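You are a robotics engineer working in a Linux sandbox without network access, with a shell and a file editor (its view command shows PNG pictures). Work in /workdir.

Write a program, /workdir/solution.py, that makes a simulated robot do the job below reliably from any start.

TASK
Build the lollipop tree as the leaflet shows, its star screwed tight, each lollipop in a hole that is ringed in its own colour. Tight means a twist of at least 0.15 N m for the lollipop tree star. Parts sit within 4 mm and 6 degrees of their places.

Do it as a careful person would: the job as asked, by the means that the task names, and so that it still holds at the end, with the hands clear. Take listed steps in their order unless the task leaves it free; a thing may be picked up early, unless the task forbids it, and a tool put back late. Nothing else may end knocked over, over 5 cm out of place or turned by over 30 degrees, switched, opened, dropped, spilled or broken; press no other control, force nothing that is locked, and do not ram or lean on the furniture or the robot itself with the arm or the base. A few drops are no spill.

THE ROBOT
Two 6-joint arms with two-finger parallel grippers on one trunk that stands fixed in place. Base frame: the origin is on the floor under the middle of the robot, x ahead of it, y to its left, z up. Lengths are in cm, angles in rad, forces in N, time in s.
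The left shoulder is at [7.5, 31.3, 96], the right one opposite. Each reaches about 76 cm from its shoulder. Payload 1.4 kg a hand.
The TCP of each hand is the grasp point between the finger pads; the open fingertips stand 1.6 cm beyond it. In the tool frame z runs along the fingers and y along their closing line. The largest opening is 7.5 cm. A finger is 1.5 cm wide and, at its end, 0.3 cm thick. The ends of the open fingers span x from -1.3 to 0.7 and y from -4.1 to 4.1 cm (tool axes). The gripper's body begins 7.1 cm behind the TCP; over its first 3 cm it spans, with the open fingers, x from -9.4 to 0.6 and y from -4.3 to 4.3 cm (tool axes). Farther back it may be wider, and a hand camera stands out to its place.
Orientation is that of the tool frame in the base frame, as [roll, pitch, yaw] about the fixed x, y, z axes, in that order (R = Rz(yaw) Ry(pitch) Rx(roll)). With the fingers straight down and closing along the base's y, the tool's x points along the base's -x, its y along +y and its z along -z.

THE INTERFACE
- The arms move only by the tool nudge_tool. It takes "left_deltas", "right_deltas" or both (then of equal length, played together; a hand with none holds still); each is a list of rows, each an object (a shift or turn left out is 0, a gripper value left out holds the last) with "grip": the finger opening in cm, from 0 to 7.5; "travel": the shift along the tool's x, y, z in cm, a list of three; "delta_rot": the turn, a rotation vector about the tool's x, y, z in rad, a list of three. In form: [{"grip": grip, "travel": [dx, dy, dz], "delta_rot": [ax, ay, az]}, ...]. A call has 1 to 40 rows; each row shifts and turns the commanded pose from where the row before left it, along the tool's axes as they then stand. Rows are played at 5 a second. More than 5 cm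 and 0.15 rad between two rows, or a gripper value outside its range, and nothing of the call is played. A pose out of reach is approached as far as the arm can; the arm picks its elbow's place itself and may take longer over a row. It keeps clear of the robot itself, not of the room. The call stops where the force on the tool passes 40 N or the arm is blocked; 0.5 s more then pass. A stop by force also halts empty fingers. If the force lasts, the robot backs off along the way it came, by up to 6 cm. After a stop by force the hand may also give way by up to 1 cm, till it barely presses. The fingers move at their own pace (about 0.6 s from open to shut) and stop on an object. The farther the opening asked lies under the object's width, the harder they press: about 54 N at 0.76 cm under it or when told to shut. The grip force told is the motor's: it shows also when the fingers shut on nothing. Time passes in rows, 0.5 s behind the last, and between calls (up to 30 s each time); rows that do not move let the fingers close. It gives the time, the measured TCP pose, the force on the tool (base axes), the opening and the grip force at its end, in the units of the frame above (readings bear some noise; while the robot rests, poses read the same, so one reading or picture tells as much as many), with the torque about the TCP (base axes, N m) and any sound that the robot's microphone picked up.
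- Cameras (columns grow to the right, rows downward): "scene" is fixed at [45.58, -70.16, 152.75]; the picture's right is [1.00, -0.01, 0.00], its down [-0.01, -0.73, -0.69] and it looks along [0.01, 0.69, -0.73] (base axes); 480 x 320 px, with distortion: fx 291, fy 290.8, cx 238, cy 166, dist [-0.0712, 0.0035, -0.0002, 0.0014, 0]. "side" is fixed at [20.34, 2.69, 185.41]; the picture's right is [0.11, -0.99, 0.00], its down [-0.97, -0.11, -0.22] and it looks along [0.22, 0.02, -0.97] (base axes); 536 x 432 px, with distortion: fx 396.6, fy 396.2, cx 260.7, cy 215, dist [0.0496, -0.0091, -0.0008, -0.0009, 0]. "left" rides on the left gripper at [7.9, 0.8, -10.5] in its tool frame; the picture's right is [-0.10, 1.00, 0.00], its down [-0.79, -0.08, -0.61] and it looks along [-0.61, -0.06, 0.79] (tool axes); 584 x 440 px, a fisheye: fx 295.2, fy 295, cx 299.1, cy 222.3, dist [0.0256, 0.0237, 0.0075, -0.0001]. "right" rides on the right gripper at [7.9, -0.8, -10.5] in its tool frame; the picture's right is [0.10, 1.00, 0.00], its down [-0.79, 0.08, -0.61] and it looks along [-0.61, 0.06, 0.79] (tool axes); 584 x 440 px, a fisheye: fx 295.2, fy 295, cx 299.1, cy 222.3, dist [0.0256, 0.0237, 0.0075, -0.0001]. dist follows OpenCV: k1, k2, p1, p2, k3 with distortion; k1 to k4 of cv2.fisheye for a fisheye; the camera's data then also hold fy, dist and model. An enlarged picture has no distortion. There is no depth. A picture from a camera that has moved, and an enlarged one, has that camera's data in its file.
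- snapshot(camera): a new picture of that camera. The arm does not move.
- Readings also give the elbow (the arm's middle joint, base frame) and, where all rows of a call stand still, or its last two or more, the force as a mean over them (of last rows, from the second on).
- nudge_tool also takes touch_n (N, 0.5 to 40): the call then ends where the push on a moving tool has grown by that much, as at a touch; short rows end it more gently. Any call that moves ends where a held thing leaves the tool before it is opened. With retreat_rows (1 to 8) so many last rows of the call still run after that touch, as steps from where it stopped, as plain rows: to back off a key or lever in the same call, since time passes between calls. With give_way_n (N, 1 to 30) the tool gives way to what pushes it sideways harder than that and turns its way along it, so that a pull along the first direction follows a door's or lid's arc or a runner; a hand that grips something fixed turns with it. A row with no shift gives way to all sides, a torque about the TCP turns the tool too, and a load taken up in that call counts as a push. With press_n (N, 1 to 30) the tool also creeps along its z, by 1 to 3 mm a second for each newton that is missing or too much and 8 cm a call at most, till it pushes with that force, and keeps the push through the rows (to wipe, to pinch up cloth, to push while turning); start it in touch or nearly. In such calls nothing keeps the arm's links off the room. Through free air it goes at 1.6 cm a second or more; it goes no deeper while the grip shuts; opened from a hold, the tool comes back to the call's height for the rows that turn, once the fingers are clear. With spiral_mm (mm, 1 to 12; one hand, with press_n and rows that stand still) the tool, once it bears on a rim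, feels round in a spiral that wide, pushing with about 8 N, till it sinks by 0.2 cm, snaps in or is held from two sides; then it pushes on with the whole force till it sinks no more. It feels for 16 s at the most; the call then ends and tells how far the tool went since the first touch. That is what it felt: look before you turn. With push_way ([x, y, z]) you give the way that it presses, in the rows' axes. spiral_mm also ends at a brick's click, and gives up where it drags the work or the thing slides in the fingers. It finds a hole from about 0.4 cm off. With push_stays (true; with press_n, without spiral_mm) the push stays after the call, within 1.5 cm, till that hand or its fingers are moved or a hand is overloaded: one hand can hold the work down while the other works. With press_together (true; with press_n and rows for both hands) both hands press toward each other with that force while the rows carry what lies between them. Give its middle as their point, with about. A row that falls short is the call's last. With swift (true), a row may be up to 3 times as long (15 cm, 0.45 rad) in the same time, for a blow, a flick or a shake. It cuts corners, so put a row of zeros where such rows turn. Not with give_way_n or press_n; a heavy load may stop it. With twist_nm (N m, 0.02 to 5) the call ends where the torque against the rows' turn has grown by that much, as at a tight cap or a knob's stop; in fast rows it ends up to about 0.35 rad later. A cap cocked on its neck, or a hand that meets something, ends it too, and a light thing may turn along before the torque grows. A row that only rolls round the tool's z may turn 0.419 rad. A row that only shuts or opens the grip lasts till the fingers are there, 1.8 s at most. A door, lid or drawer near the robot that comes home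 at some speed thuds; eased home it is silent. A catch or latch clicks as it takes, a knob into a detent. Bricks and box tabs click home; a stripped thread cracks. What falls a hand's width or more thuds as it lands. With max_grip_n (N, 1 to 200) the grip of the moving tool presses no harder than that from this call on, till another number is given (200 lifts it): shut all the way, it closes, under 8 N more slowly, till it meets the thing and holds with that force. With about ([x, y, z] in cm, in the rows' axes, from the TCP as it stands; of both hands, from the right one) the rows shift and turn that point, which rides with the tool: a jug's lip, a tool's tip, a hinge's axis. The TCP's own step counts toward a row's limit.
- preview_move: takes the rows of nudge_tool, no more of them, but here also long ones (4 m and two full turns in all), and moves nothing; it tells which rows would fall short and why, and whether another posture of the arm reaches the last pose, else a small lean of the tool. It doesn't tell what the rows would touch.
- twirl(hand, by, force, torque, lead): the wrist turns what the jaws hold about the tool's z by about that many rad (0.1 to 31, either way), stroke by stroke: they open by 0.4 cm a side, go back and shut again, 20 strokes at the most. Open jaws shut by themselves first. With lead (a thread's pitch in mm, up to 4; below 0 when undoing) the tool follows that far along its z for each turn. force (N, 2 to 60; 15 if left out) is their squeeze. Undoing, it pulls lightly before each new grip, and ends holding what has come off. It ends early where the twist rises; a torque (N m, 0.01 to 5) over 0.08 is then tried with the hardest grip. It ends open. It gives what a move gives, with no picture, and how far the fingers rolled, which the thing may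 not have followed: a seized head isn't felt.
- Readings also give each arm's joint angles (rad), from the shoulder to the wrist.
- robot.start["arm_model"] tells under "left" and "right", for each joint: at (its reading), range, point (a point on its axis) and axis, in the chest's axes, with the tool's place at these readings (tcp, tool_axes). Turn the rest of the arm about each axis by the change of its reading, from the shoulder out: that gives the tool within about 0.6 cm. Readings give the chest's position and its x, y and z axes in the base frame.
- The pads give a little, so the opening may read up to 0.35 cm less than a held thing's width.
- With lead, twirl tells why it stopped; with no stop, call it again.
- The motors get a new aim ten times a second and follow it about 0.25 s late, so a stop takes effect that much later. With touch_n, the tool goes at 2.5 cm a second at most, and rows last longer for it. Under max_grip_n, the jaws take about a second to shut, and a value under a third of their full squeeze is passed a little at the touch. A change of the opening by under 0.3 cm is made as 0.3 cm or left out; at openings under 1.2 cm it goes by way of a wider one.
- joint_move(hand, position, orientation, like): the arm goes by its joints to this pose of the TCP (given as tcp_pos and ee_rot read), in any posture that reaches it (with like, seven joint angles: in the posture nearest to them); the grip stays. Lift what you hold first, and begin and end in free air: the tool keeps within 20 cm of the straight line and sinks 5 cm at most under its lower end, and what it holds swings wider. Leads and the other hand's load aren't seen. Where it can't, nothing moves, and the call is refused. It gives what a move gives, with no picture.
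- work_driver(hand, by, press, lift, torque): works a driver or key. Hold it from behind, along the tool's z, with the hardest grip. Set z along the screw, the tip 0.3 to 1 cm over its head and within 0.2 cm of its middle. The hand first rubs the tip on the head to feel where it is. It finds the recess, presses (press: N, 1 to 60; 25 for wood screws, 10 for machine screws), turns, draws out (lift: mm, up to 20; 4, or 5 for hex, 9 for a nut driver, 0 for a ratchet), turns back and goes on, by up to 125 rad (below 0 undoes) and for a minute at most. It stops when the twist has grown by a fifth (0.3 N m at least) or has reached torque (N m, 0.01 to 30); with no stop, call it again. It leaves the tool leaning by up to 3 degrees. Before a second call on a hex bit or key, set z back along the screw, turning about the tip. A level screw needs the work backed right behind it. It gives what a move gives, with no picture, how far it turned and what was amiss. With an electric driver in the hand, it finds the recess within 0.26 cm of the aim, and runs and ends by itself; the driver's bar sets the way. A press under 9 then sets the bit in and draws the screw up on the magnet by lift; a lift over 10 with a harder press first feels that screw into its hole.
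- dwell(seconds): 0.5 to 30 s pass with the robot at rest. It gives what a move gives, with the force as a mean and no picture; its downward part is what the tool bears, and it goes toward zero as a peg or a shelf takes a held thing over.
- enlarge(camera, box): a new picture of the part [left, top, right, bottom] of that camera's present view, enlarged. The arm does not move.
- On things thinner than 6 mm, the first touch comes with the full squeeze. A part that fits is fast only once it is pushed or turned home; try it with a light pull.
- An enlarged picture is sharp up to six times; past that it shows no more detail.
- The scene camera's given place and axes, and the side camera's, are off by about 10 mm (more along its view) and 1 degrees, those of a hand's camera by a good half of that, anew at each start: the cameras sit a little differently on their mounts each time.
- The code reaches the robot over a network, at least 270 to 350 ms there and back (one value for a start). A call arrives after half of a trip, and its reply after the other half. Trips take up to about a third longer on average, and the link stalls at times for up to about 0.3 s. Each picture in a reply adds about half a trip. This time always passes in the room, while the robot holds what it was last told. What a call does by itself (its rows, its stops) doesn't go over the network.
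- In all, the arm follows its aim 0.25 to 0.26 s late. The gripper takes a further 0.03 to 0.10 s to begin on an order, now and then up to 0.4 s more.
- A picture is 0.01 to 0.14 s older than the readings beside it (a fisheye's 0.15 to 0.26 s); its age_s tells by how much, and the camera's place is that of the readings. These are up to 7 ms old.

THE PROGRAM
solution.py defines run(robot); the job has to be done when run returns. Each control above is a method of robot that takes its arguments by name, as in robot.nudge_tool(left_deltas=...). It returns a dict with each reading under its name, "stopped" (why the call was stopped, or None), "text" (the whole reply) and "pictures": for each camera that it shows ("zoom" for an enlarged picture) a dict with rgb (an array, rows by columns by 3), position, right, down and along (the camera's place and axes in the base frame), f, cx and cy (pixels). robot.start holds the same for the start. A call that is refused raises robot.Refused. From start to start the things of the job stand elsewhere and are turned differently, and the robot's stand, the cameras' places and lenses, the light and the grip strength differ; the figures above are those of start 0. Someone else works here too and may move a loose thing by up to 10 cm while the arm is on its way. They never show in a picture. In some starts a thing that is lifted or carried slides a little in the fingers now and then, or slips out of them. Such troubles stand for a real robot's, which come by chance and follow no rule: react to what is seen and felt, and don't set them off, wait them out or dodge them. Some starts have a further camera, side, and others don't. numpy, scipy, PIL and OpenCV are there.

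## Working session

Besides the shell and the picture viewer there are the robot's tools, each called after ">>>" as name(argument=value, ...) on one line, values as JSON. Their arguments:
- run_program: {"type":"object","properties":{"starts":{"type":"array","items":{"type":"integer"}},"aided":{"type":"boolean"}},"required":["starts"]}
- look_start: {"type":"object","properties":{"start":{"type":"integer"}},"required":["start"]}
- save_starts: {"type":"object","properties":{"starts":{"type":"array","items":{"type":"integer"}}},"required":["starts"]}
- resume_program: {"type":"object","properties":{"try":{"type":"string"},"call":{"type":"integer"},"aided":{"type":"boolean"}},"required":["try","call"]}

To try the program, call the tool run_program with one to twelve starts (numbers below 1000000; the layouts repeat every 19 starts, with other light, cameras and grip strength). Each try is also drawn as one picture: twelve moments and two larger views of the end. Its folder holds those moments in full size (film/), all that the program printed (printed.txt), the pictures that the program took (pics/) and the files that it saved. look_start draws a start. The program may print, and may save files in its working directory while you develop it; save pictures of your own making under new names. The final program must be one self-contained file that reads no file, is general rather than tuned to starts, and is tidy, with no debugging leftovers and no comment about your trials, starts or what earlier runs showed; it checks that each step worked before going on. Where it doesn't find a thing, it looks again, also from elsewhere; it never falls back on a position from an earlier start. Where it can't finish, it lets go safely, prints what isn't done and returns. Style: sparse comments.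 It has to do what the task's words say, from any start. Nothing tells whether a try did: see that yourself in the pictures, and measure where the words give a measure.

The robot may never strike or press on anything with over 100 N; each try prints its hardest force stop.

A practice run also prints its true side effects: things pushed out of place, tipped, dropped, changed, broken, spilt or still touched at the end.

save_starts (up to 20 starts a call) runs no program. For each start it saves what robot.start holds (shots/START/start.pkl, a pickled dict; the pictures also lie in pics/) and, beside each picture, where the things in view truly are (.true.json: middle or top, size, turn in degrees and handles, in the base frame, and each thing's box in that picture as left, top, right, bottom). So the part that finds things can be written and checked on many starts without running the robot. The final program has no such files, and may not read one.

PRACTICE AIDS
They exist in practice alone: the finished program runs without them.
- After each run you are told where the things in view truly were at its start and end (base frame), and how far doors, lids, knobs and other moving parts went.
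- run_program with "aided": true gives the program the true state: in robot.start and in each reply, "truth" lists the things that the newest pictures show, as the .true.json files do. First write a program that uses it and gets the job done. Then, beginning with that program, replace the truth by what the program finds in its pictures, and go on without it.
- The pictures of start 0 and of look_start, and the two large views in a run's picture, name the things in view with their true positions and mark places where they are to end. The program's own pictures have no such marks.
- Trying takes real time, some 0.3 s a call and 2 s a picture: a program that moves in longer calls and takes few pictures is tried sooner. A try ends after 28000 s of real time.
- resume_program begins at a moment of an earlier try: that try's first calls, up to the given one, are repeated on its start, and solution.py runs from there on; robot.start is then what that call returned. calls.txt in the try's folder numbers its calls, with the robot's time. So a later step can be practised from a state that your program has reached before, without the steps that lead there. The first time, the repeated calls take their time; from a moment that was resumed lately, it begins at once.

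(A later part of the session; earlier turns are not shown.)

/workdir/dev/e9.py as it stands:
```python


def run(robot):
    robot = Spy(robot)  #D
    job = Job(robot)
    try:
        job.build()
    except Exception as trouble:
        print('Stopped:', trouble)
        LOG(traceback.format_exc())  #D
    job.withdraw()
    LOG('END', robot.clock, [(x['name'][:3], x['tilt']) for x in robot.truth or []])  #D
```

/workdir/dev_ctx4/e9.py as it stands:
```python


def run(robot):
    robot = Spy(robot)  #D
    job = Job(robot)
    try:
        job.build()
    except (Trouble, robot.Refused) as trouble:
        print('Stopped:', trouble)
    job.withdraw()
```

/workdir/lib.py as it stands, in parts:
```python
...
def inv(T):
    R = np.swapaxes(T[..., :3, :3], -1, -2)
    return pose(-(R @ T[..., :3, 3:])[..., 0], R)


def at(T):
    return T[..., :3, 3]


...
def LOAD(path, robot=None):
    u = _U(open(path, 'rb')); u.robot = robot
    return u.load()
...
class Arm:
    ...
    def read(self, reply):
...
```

View /workdir/a.png

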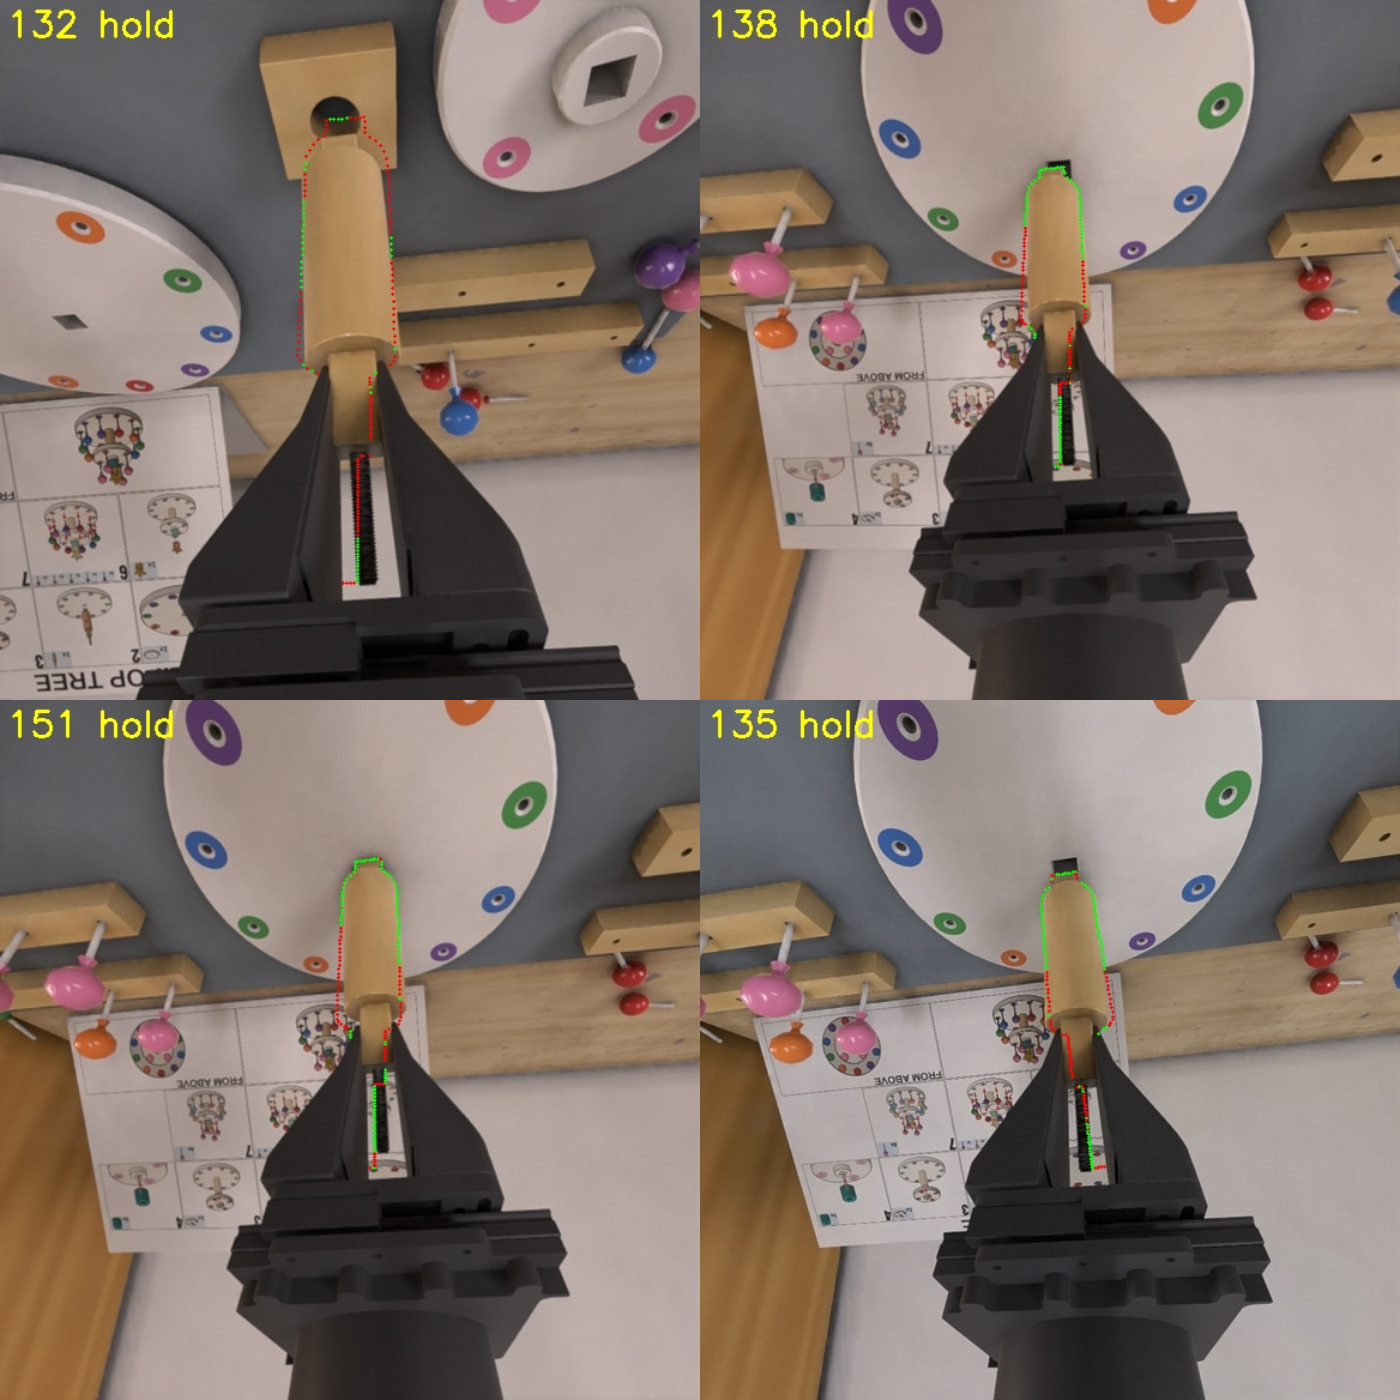

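```bash
cd /workdir; cat build.sh final.sh; grep -n "def unhidden" -A22 dev/p2*.py; grep -n "class Thing" -A45 dev/*.py | grep -v "^dev/e" | cut -d- -f3- | head -70; grep -l "hold trunk" runs/0[56]*/log.txt | wc -l; grep -h "hold trunk" runs/06*/log.txt runs/05*/log.txt | cut -c1-150 | awk '{print $NF}' | sort -n | awk '{a[NR]=$1} END{for(i=0;i<=10;i++) printf "%s ", a[int(1+(NR-1)*i/10)]; print NR}'
```

```text
#!/bin/bash
# build.sh [extra files] -> solution.py (debug build) and lib.py
cd /workdir; cat dev/p1.py dev/dbg.py dev/p[2-9]*.py > lib.py; cat lib.py "$@" > solution.py
#!/bin/bash
# final.sh -> final.py (tidy build)
cd /workdir; cat dev/p1.py dev/p[2-9]*.py dev/e9.py | grep -v '#D$' > final.py
dev/p2a.py:38:def unhidden(view):
dev/p2a.py-39-    """1 where no hand is in the way."""
dev/p2a.py-40-    def mask():
dev/p2a.py-41-        image = np.ones(view.rgb.shape[:2], np.uint8)
dev/p2a.py-42-        hands = np.r_[spheres(view.tool, hand(view.width)), view.others]
dev/p2a.py-43-        hands = hands[norm(hands[:, :3] - at(view.T)) > hands[:, 3] + 2.5]
dev/p2a.py-44-        hands = hands[(hands[:, :3] - at(view.T)) @ axis(view.T) > 1]
dev/p2a.py-45-        for px, radius in zip(view.project(hands[:, :3]), view.f[0] * (1.1 * hands[:, 3] + 0.3) / norm(hands[:, :3] - at(view.T))):
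dev/p2a.py-46-            cv2.circle(image, tuple(px.astype(int).tolist()), int(radius), 0, -1)
dev/p2a.py-47-        dark = (view.tone[..., 2] < -1.0) & (norm(view.tone[..., :2]) < 0.3)
dev/p2a.py-48-        return cv2.erode(((image > 0) | ~dark).astype(np.uint8), np.ones((3, 3), np.uint8))
dev/p2a.py-49-
dev/p2a.py-50-    return view.kept('unhidden', mask)
dev/p2c.py:10:class Thing:
    def __init__(self, kind, T, colour=None):
        self.kind, self.T, self.colour = kind, T, colour or PAINT[kind]
        self.name, self.label = f'{colour} {kind}' if colour else kind, colour or kind
        self.pieces = [(self.colour if c is None else c, points) for c, points in SHAPES[kind]]
        self.holder, self.placed, self.failures = None, False, []

    @property
    def middle(self):
        return at(self.T) + MIDDLE[self.kind] * axis(self.T)

    @property
    def upright(self):
        return axis(self.T)[2] > 0.97 and not self.holder

    def showing(self, views):
        """The nearest views that show this thing's colour where it is taken to be."""
        def shows(view):
            patch = view.project(carry(frame(self.middle, self.middle - at(view.T)), circle(8, 0.7)))
            return np.mean((unlike(view.sample(view.tone, patch), self.colour) < 2.5) * view.sample(unhidden(view), patch)) > 0.4

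        return sorted([v for v in views if norm(at(v.T) - self.middle) < 55 and shows(v)], key=lambda v: norm(at(v.T) - self.middle))[:6]


def woodiness(view):
    def grade():
        u, v = view.tone[..., 0], view.tone[..., 1]
        return np.clip((u - 0.42) / 0.13, 0, 1) * (u < 0.9) * (np.abs(v - 0.2 * u) < 0.09)

    return view.kept('woodiness', grade)


class Census:
    """For each cell of a box of space, the share of the views that show each colour there."""
    STEP = 0.6

    def __init__(self, views, low, high):
        self.low, self.views = np.array(low), views
        axes = [np.arange(a, b, self.STEP, dtype=np.float32) for a, b in zip(low, high)]
        cells = np.stack(grid(*axes), 1)
        counts = np.zeros((len(COLOURS) + 2, len(cells)), np.float32)
        for view in views:
            near = np.flatnonzero(norm(cells - at(view.T)) < 48)
            px = np.rint(view.project(cells[near]))
            clear = view.sample(unhidden(view), px) > 0.5
            near, px = near[clear], px[clear]
29
0.25 0.45 0.48 0.51 0.54 0.57 0.64 0.66 0.78 0.84 0.92 118
```

```bash
cd /workdir; for d in runs/05* runs/06*; do [ -f $d/log.txt ] && grep -q "hold trunk" $d/log.txt && { n=$(grep "hold trunk" $d/log.txt | head -1 | cut -d' ' -f1); echo $d $(ls $d/dbg/$(printf %04d $n)_hold.pkl 2>/dev/null | wc -l) $(grep "pick trunk" $d/log.txt | head -1 | cut -d' ' -f4-6) $(grep "pick trunk" $d/log.txt | head -1 | grep -o "axis in tool.*\]") q $(grep "hold trunk" $d/log.txt | awk '{print $NF}' | tr '\n' ' '); }; done; df -h /workdir | tail -1
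```

```text
runs/054_start11 0 4.77 left body axis in tool [ 1. 0. -0.] q 0.82 0.88 0.7 0.64 0.56 0.73
runs/054_start16 0 0.6 left shaft axis in tool [-0.5 0. -0.87] q 0.54 0.63
runs/054_start2 0 0.76 right shaft axis in tool [-0.64 0. -0.77] q 0.55 0.51
runs/054_start6 0 0.59 left shaft axis in tool [-0.5 0. -0.87] q 0.55 0.51
runs/056_start0 0 13.23 left shaft axis in tool [-1. 0. 0.] q 0.82 0.88 0.83 0.81 0.88 0.88 0.42 0.51
runs/056_start13 0 0.63 left shaft axis in tool [-0.5 0. -0.87] q 0.79 0.7 0.7 0.72
runs/056_start15 0 23.8 left body axis in tool [ 1. 0. -0.] q 0.7 0.85 0.57 0.64 0.77 0.86
runs/056_start7 0 0.59 left shaft axis in tool [-0.5 0. -0.87] q 0.58 0.55 0.56 0.45 0.82 0.75 0.69 0.64 0.48
runs/057_start0 1 13.44 left shaft axis in tool [-1. 0. 0.] q 0.85 0.79 0.82 0.79 0.89 0.81 0.56 0.46
runs/057_start15 1 26.27 left body axis in tool [ 1. 0. -0.] q 0.72 0.89 0.92 0.65 0.72
runs/057_start2 1 0.78 right shaft axis in tool [-0.64 0. -0.77] q 0.65 0.57 0.49
runs/057_start7 1 0.6 left shaft axis in tool [-0.5 0. -0.87] q 0.63 0.48
runs/058_start10 1 0.59 left shaft axis in tool [-0.5 0. -0.87] q 0.66 0.57 0.65 0.6
runs/058_start5 1 8.66 left body axis in tool [-0.87 0. 0.5 ] q 0.66 0.82 0.84 0.54 0.65
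runs/060_start14 1 5.85 left body axis in tool [ 1. 0. -0.] q 0.89 0.91 0.78 0.65 0.45 0.49 0.47
runs/060_start17 1 0.61 left shaft axis in tool [-0.5 0. -0.87] q 0.63 0.52 0.65
runs/060_start18 1 0.6 left shaft axis in tool [-0.5 0. -0.87] q 0.42 0.47
runs/060_start3 1 0.6 left shaft axis in tool [-0.5 0. -0.87] q 0.48 0.5
runs/060_start4 1 0.63 left shaft axis in tool [-0.5 0. -0.87] q 0.42 0.47
runs/060_start8 1 0.59 left shaft axis in tool [-0.5 0. -0.87] q 0.66 0.53 0.57 0.58
runs/063_start21 0 0.74 right shaft axis in tool [-0.64 0. -0.77] q 0.54 0.54
runs/063_start22 0 0.6 left shaft axis in tool [-0.5 0. -0.87] q 0.57 0.41 0.42
runs/063_start25 0 0.59 left shaft axis in tool [-0.5 0. -0.87] q 0.54 0.37 0.47
runs/063_start26 0 0.6 left shaft axis in tool [-0.5 0. -0.87] q 0.55 0.61
runs/063_start27 0 0.59 left shaft axis in tool [-0.5 0. -0.87] q 0.44 0.49
runs/063_start74 0 0.61 left shaft axis in tool [-0.5 0. -0.87] q 0.63 0.45
runs/066_start42 1 0.63 left shaft axis in tool [-0.5 0. -0.87] q 0.46 0.41 0.49 0.46
runs/066_start61 1 0.63 left shaft axis in tool [-0.5 0. -0.87] q 0.25 0.43 0.53 0.52 0.48 0.54 0.52 0.45 0.54 0.51 0.49
runs/066_start80 1 0.63 left shaft axis in tool [-0.5 0. -0.87] q 0.43 0.55 0.53
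/dev/vda        252G  8.1G   74G  10% /
```

```bash
cd /workdir; export OMP_NUM_THREADS=1 OPENBLAS_NUM_THREADS=1; ./build.sh dev/e9.py; cp final_v1.py solution.py; cat > t43.py <<'E'
import os,re,glob,sys
os.environ['OFF']='1'
exec(open('lib.py').read())
def cases():
    for d in sorted(glob.glob('runs/05[78]*')+glob.glob('runs/06[06]*')):
        if not os.path.exists(d+'/log.txt'): continue
        L=open(d+'/log.txt').read().splitlines()
        zone=None
        for l in L:
            if ' take ' in l: zone=l.split()[3]; fresh=True
            if 'hold trunk' in l:
                n=int(l.split()[0]); f=f'{d}/dbg/{n:04d}_hold.pkl'
                v=[np.array(x.split(),float) for x in re.findall(r'\[([^\]]*)\]',l)]
                if os.path.exists(f): yield d,n,zone,fresh,v,float(l.split()[-1]),f
                fresh=False
C=[]
for d,n,zone,fresh,v,q,f in cases():
    view,shapes=LOAD(f); pieces,T=shapes[0]
    M=inv(view.tool)@T
    own=np.allclose(at(M),v[0],atol=.03)
    print(d[5:],n,zone,fresh,own,v[0],v[1],v[2],q)
    if own: C.append((d[5:],n,zone,fresh,v,q,f))
import pickle; pickle.dump(C,open('trunkcases.pkl','wb'))
E
python t43.py; grep -n "shaft" -B3 -A12 dev/p6.py | head -80
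```

```text
057_start0 132 shaft True False [ 8.95 -0.02  0.29] [-1.    0.01  0.01] [-0.03 -0.02  0.09] 0.85
057_start0 135 shaft False False [8.93 0.01 0.3 ] [-1.  0.  0.] [-0.03  0.02  0.  ] 0.79
057_start0 138 shaft False False [ 8.76 -0.06  0.59] [-1.   -0.01 -0.01] [-0.17 -0.07  0.29] 0.82
057_start0 151 body True False [-4.43  0.12  0.26] [1.   0.   0.03] [-0.07  0.12 -0.  ] 0.79
057_start0 156 body False False [-4.41  0.16  0.31] [1.   0.   0.02] [0.02 0.04 0.05] 0.89
057_start0 159 body False False [-4.42  0.32  0.21] [ 1.   -0.02 -0.02] [-0.01  0.17 -0.1 ] 0.81
057_start0 169 shaft True False [5.56 0.08 7.52] [-0.63 -0.01 -0.78] [-0.29  0.08  0.07] 0.56
057_start0 175 shaft False True [ 5.72 -0.07  7.41] [-0.64  0.01 -0.77] [ 0.17 -0.15 -0.11] 0.46
057_start15 130 body True False [-3.93 -0.02  1.  ] [1.   0.01 0.02] [ 0.28 -0.02  0.08] 0.72
057_start15 133 body False False [-4.06 -0.04  0.97] [1.   0.01 0.03] [-0.13 -0.01 -0.03] 0.89
057_start15 136 body False False [-3.99 -0.14  1.02] [1.   0.02 0.03] [ 0.07 -0.1   0.05] 0.92
057_start15 148 shaft True False [ 5.67 -0.15  7.46] [-0.65  0.02 -0.76] [-0.03 -0.15 -0.01] 0.65
057_start15 154 shaft False False [ 5.65 -0.02  7.36] [-0.66  0.01 -0.75] [-0.02  0.13 -0.1 ] 0.72
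057_start2 134 shaft True False [ 5.58 -0.03  7.46] [-0.64  0.01 -0.77] [-0.02 -0.03  0.09] 0.65
057_start2 138 shaft False False [ 5.57 -0.01  7.4 ] [-0.64  0.01 -0.77] [-0.01  0.02 -0.06] 0.57
057_start2 145 shaft False False [ 5.63 -0.04  7.38] [-0.65  0.02 -0.76] [ 0.06 -0.03 -0.02] 0.49
057_start7 131 shaft True False [ 4.43 -0.09  8.48] [-0.5   0.   -0.87] [ 0.03 -0.09  0.01] 0.63
057_start7 135 shaft False False [ 4.36 -0.16  8.55] [-0.5   0.01 -0.87] [-0.07 -0.07  0.07] 0.48
058_start10 131 shaft True True [4.35 0.01 8.4 ] [-0.49  0.01 -0.87] [-0.1   0.01  0.01] 0.66
058_start10 135 shaft False False [ 4.42 -0.2   8.35] [-0.51  0.03 -0.86] [ 0.07 -0.21 -0.04] 0.57
058_start10 142 shaft False False [ 4.36 -0.19  8.4 ] [-0.5   0.03 -0.87] [-0.05  0.    0.04] 0.65
058_start10 149 shaft False False [ 4.45 -0.17  8.38] [-0.51  0.03 -0.86] [ 0.09  0.02 -0.02] 0.6
058_start5 132 body True True [ 3.23  0.06 -1.27] [-0.87 -0.    0.5 ] [0.04 0.06 0.03] 0.66
058_start5 135 body False False [ 3.23  0.05 -1.23] [-0.87  0.    0.5 ] [ 0.   -0.01  0.04] 0.82
058_start5 138 body False False [ 3.26 -0.32 -1.34] [-0.87  0.03  0.5 ] [ 0.03 -0.37 -0.11] 0.84
058_start5 151 shaft True False [5.94 0.12 7.4 ] [-0.66  0.   -0.75] [ 0.09  0.12 -0.14] 0.54
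058_start5 157 shaft False False [6.12 0.13 7.46] [-0.65  0.   -0.76] [0.18 0.01 0.06] 0.65
060_start14 134 body True False [-4.3   0.07  0.8 ] [ 1.  0. -0.] [-0.02  0.07  0.14] 0.89
060_start14 137 body False False [-4.34  0.03  0.94] [ 1.   -0.    0.01] [-0.04 -0.04  0.14] 0.91
060_start14 140 body False False [-4.   -0.06  0.93] [ 1.    0.   -0.02] [ 0.35 -0.08 -0.  ] 0.78
060_start14 151 shaft True False [5.57 0.04 7.43] [-0.64  0.   -0.77] [-0.08  0.04 -0.08] 0.65
060_start14 157 shaft False False [5.46 0.03 7.6 ] [-0.63 -0.01 -0.78] [-0.11 -0.01  0.17] 0.45
060_start14 165 shaft False False [5.53 0.1  8.45] [-0.58 -0.01 -0.81] [0.06 0.07 0.85] 0.49
060_start14 167 shaft False False [5.54 0.04 8.32] [-0.59 -0.   -0.81] [ 0.02 -0.06 -0.13] 0.47
060_start17 131 shaft True False [4.38 0.04 8.39] [-0.5  -0.   -0.86] [0.01 0.04 0.01] 0.63
060_start17 135 shaft False False [4.38 0.03 8.39] [-0.51  0.01 -0.86] [-0.   -0.02 -0.01] 0.52
060_start17 141 shaft False False [ 4.38 -0.06  8.45] [-0.51  0.02 -0.86] [-0.   -0.08  0.07] 0.65
060_start18 129 shaft True False [ 4.5  -0.12  8.33] [-0.51  0.02 -0.86] [ 0.07 -0.12 -0.02] 0.42
060_start18 133 shaft False False [ 4.64 -0.02  8.21] [-0.53  0.02 -0.85] [ 0.15  0.1  -0.12] 0.47
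060_start3 129 shaft True False [ 4.46 -0.07  8.43] [-0.5   0.01 -0.87] [ 0.01 -0.07 -0.01] 0.48
060_start3 133 shaft False False [ 4.39 -0.09  8.45] [-0.5   0.01 -0.87] [-0.07 -0.02  0.02] 0.5
060_start4 129 shaft True False [4.29 0.02 8.42] [-0.49 -0.   -0.87] [-0.06  0.02  0.05] 0.42
060_start4 133 shaft False True [ 4.31 -0.12  8.47] [-0.5   0.02 -0.87] [ 0.03 -0.14  0.05] 0.47
060_start8 131 shaft True False [4.49 0.08 8.45] [-0.5  -0.   -0.87] [0.01 0.08 0.04] 0.66
060_start8 135 shaft False True [ 4.48 -0.11  8.48] [-0.5   0.02 -0.87] [-0.02 -0.19  0.03] 0.53
060_start8 137 shaft False False [ 4.49 -0.14  8.51] [-0.5   0.03 -0.86] [ 0.01 -0.03  0.03] 0.57
060_start8 144 shaft False False [ 4.48 -0.23  8.55] [-0.5   0.03 -0.86] [-0.01 -0.1   0.04] 0.58
066_start42 131 shaft True False [ 4.86 -0.05  8.1 ] [-0.55  0.02 -0.84] [ 0.42 -0.05 -0.29] 0.46
066_start42 135 shaft False False [ 4.37 -0.16  8.55] [-0.49  0.05 -0.87] [-0.49 -0.11  0.45] 0.41
066_start42 137 shaft False False [ 4.3  -0.04  8.71] [-0.48  0.05 -0.88] [-0.07  0.12  0.15] 0.49
066_start42 144 shaft False False [ 4.4  -0.12  8.79] [-0.48  0.05 -0.87] [ 0.1  -0.08  0.08] 0.46
066_start61 132 shaft True False [4.7  0.27 8.26] [-0.53 -0.05 -0.85] [ 0.35  0.27 -0.17] 0.25
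066_start61 136 shaft False False [4.34 0.03 8.59] [-0.48 -0.04 -0.88] [-0.36 -0.24  0.34] 0.43
066_start61 138 shaft False True [4.33 0.   8.59] [-0.48 -0.04 -0.88] [-0.01 -0.02 -0.  ] 0.53
066_start61 151 shaft False False [4.91 0.1  8.19] [-0.54 -0.05 -0.84] [ 0.58  0.09 -0.4 ] 0.52
066_start61 153 shaft False False [5.06 0.22 8.13] [-0.56 -0.06 -0.83] [ 0.15  0.12 -0.06] 0.48
066_start61 160 shaft False True [4.94 0.16 8.23] [-0.54 -0.05 -0.84] [-0.12 -0.05  0.1 ] 0.54
066_start61 167 shaft False False [4.86 0.06 8.31] [-0.53 -0.05 -0.84] [-0.08 -0.1   0.08] 0.52
066_start61 174 shaft False False [5.05 0.11 8.21] [-0.55 -0.05 -0.83] [ 0.19  0.04 -0.1 ] 0.45
066_start61 181 shaft False True [4.97 0.07 8.35] [-0.54 -0.05 -0.84] [-0.08 -0.04  0.14] 0.54
066_start61 191 shaft False False [4.96 0.04 8.41] [-0.54 -0.04 -0.84] [-0.01 -0.03  0.06] 0.51
066_start61 198 shaft False False [4.95 0.1  8.43] [-0.53 -0.05 -0.84] [-0.01  0.06  0.03] 0.49
066_start80 133 shaft True True [4.29 0.02 8.56] [-0.49 -0.   -0.87] [-0.17  0.02  0.06] 0.43
066_start80 137 shaft False True [ 4.   -0.1   8.73] [-0.46  0.03 -0.89] [-0.28 -0.13  0.17] 0.55
066_start80 139 shaft False True [ 3.96 -0.06  8.73] [-0.47  0.02 -0.88] [-0.04  0.04 -0.  ] 0.53
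41-            yield Grasp('stick', 2 * STICK, -height, slant, depth, bother=risk + 0.2 * abs(height - 4.2) + abs(abs(slant) - 90) / 60)
42-    if kind == 'trunk':
43-        for slant in range(-100, 101, 10):
44:            yield Grasp('shaft', SQUARE, 9.4, slant, 0.3, finish=((slant - 35) / 30) ** 2 if 0 <= slant <= 70 else NEVER)
45-        for height, slant, roll, depth in itertools.product((2.5, 4), steep, range(0, 90, 15), (0.3, 0.7)):
46-            yield Grasp('body', 3.0, height, slant, depth, roll, bother=depth + 0.2 * abs(height - 4) + abs(abs(slant) - 90) / 60)
47-    if kind == 'tier':
48-        for slant, roll in itertools.product(range(0, 51, 10), range(0, 90, 10)):
49-            yield Grasp('hub', 3.3, DISC + 0.1 + 0.5 * np.sin(np.radians(slant)), slant, 1.6, roll, 0.1, finish=((slant - 10) / 20) ** 2)
50-    if kind == 'bead':
51-        for slant, height in itertools.product(range(-170, 181, 10), (0.9, 1.3, 1.7)):
52-            yield Grasp('side', 2.8, height, slant, 0.7, bother=abs(height - 1.5), finish=((slant - 20) / 30) ** 2 if 0 <= slant <= 70 else NEVER)
53-    if kind == 'star':
54-        for slant in range(-100, 101, 10):
55-            yield Grasp('plate', 1.12, 3.9 + 0.2 * (10 < slant < 80), slant, 0.7, finish=((slant - 50) / 50) ** 2 if 0 <= slant <= 90 else NEVER)
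56-        for slant, roll, depth in itertools.product(steep, range(0, 180, 15), (0.5, 0.9)):
```

```bash
cd /workdir; export OMP_NUM_THREADS=1 OPENBLAS_NUM_THREADS=1; cat > t44.py <<'E'
import os,re,glob,sys
os.environ['OFF']='1'
exec(open('lib.py').read())
def cases():
    for d in sorted(glob.glob('runs/05[78]*')+glob.glob('runs/06[06]*')):
        if not os.path.exists(d+'/log.txt'): continue
        L=open(d+'/log.txt').read().splitlines()
        zone=None
        for l in L:
            if ' take ' in l: zone=l.split()[3]; fresh=True; hand=l.split()[2]
            if 'hold trunk' in l:
                n=int(l.split()[0]); f=f'{d}/dbg/{n:04d}_hold.pkl'
                v=[np.array(x.split(),float) for x in re.findall(r'\[([^\]]*)\]',l)]
                if os.path.exists(f) and l.split()[3]==hand: yield d,n,zone,fresh,v,float(l.split()[-1]),f
                fresh=False
C=[]
for d,n,zone,fresh,v,q,f in cases():
    view,shapes=LOAD(f); pieces,T=shapes[0]
    M=inv(view.tool)@T
    if zone=='shaft':
        print(d[5:],n,zone,fresh,v[0],at(M)-v[0],q)
        C.append((d[5:],n,zone,fresh,v,q,f))
import pickle; pickle.dump(C,open('trunkcases.pkl','wb'))
E
python t44.py | head -20; grep -n "def look" -A28 dev/p4.py; grep -n "class Grasp" -A22 dev/p6.py; grep -n "class View" -A25 dev/p2.py dev/p1.py | head -50
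```

```text
057_start0 132 shaft True [ 8.95 -0.02  0.29] [-0.   -0.09 -0.02] 0.85
057_start0 135 shaft False [8.93 0.01 0.3 ] [ 0.01 -0.1   0.01] 0.79
057_start0 169 shaft True [5.56 0.08 7.52] [ 0.19 -0.15 -0.14] 0.56
057_start0 175 shaft False [ 5.72 -0.07  7.41] [0.02 0.02 0.02] 0.46
057_start15 148 shaft True [ 5.67 -0.15  7.46] [-0.    0.2  -0.07] 0.65
057_start15 154 shaft False [ 5.65 -0.02  7.36] [0.03 0.04 0.02] 0.72
057_start2 134 shaft True [ 5.58 -0.03  7.46] [ 0.1   0.01 -0.02] 0.65
057_start2 138 shaft False [ 5.57 -0.01  7.4 ] [ 0.12 -0.02  0.04] 0.57
057_start2 145 shaft False [ 5.63 -0.04  7.38] [0.06 0.   0.  ] 0.49
057_start7 131 shaft True [ 4.43 -0.09  8.48] [-0.12 -0.02 -0.01] 0.63
057_start7 135 shaft False [ 4.36 -0.16  8.55] [-0.03  0.01 -0.02] 0.48
058_start10 131 shaft True [4.35 0.01 8.4 ] [-0.02 -0.02  0.01] 0.66
058_start10 135 shaft False [ 4.42 -0.2   8.35] [-0.07  0.08  0.07] 0.57
058_start10 142 shaft False [ 4.36 -0.19  8.4 ] [-0.01  0.03  0.08] 0.65
058_start10 149 shaft False [ 4.45 -0.17  8.38] [-0.09  0.01  0.04] 0.6
058_start5 151 shaft True [5.94 0.12 7.4 ] [ 0.03 -0.1  -0.09] 0.54
058_start5 157 shaft False [6.12 0.13 7.46] [-0.13 -0.08 -0.15] 0.65
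060_start14 151 shaft True [5.57 0.04 7.43] [-0.01 -0.   -0.08] 0.65
060_start14 157 shaft False [5.46 0.03 7.6 ] [ 0.09  0.01 -0.03] 0.45
060_start14 165 shaft False [5.53 0.1  8.45] [ 0.   -0.04 -0.01] 0.49
194:    def lookouts(self, arm, targets, near, far, count=1500, width=7.5):
195-        """Joint angles from which the arm's camera looks down at one of the targets."""
196-        rays = unit(np.c_[self.random.uniform(-0.7, 1.3, count), self.random.uniform(-1.2, 1.2, count), -np.ones(count)])
197-        eyes = np.atleast_2d(targets)[np.arange(count) % len(np.atleast_2d(targets))] - rays * self.random.uniform(near, far, (count, 1))
198-        q = arm.ik(frame(eyes, rays) @ turn(Z, self.random.uniform(-PI, PI, count)) @ turn(X, -0.33) @ inv(arm.eye))
199-        q = q[leeway(q) > 0.06]
200-        return q[self.clearance(arm, q, width) > 1.6]
201-
202:    def look(self, arm, points=None, margin=2.2):
203-        """A picture, enlarged around the points if there are any."""
204-        view = arm.snapshot() if points is None else arm.zoom(points, margin)
205-        other = self.other(arm)
206-        view.others = other.body(other.q)[0]
207-        return view
11:class Grasp:
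12-    """A tool pose in a part's frame that closes on the part's axis at a height, slanted from that axis.
13-
14-    bother counts against taking the part this way and finish against setting it in place this way."""
15-
16-    def __init__(self, zone, width, height, slant, depth, roll=0, across=-0.3, skew=0, bother=0.0, finish=NEVER):
17-        self.zone, self.width, self.bother, self.finish = zone, width, bother, finish
18-        self.point = np.array([across, 0, depth])
19-        self.G = pose(height * Z) @ turn(Z, np.radians(roll)) @ turn(X, np.radians(skew)) @ turn(Y, PI - np.radians(slant)) @ pose(-self.point)
20-
21-    def follows(self, grasp):
22-        return self.zone != grasp.zone or self.zone == 'side'
23-
24-
25-def blind(G):
26-    """Whether a lollipop's ball hides its stick from the camera of a hand that holds the ball in pose G."""
27-    return angle(-axis(inv(G)), at(inv(G)) - [7.9, 0, -10.5]) < 0.4 and norm(at(G)) < 2
28-
29-
30-def grasps_of(kind):
31-    steep = [s * sign for s in range(45, 136, 15) for sign in (1, -1)]
32-    if kind == 'lollipop':
33-        upright = itertools.product(range(-10, 41, 10), (-40, -30, -15, 15, 30, 40), [0.9])
dev/p1.py:188:class View:
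dev/p1.py-189-    """A hand camera's picture with the joint angles it was taken at."""
dev/p1.py-190-
dev/p1.py-191-    def __init__(self, arm, picture):
dev/p1.py-192-        self.arm, self.width, self.rgb = arm, arm.width, picture['rgb']
dev/p1.py-193-        self.f = np.array([picture['f'], picture.get('fy', picture['f'])])
dev/p1.py-194-        self.c = np.array([picture['cx'], picture['cy']])
dev/p1.py-195-        self.k = picture['dist'] if picture.get('model') == 'fisheye' else None
dev/p1.py-196-        self.q = arm.read_joints(camera_pose(picture) @ inv(arm.mount), arm.motors) + arm.slack
dev/p1.py-197-        self.cache, self.others = {}, np.zeros((0, 4))
dev/p1.py-198-        self.place()
dev/p1.py-199-
dev/p1.py-200-    def place(self):
dev/p1.py-201-        self.tool = self.arm.fk(self.q)
dev/p1.py-202-        self.T = self.tool @ self.arm.eye
dev/p1.py-203-
dev/p1.py-204-    def bend(self, t):
dev/p1.py-205-        return t * np.polyval([*self.k[::-1], 1], t * t)
dev/p1.py-206-
dev/p1.py-207-    def pixel(self, c):
dev/p1.py-208-        if self.k is None:
dev/p1.py-209-            return c[..., :2] / np.maximum(c[..., 2:], 1e-3) * self.f + self.c
dev/p1.py-210-        r = norm(c[..., :2]) + 1e-9
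dev/p1.py-211-        return c[..., :2] * (self.bend(np.arctan2(r, c[..., 2])) / r)[..., None] * self.f + self.c
dev/p1.py-212-
dev/p1.py-213-    def project(self, points):
```

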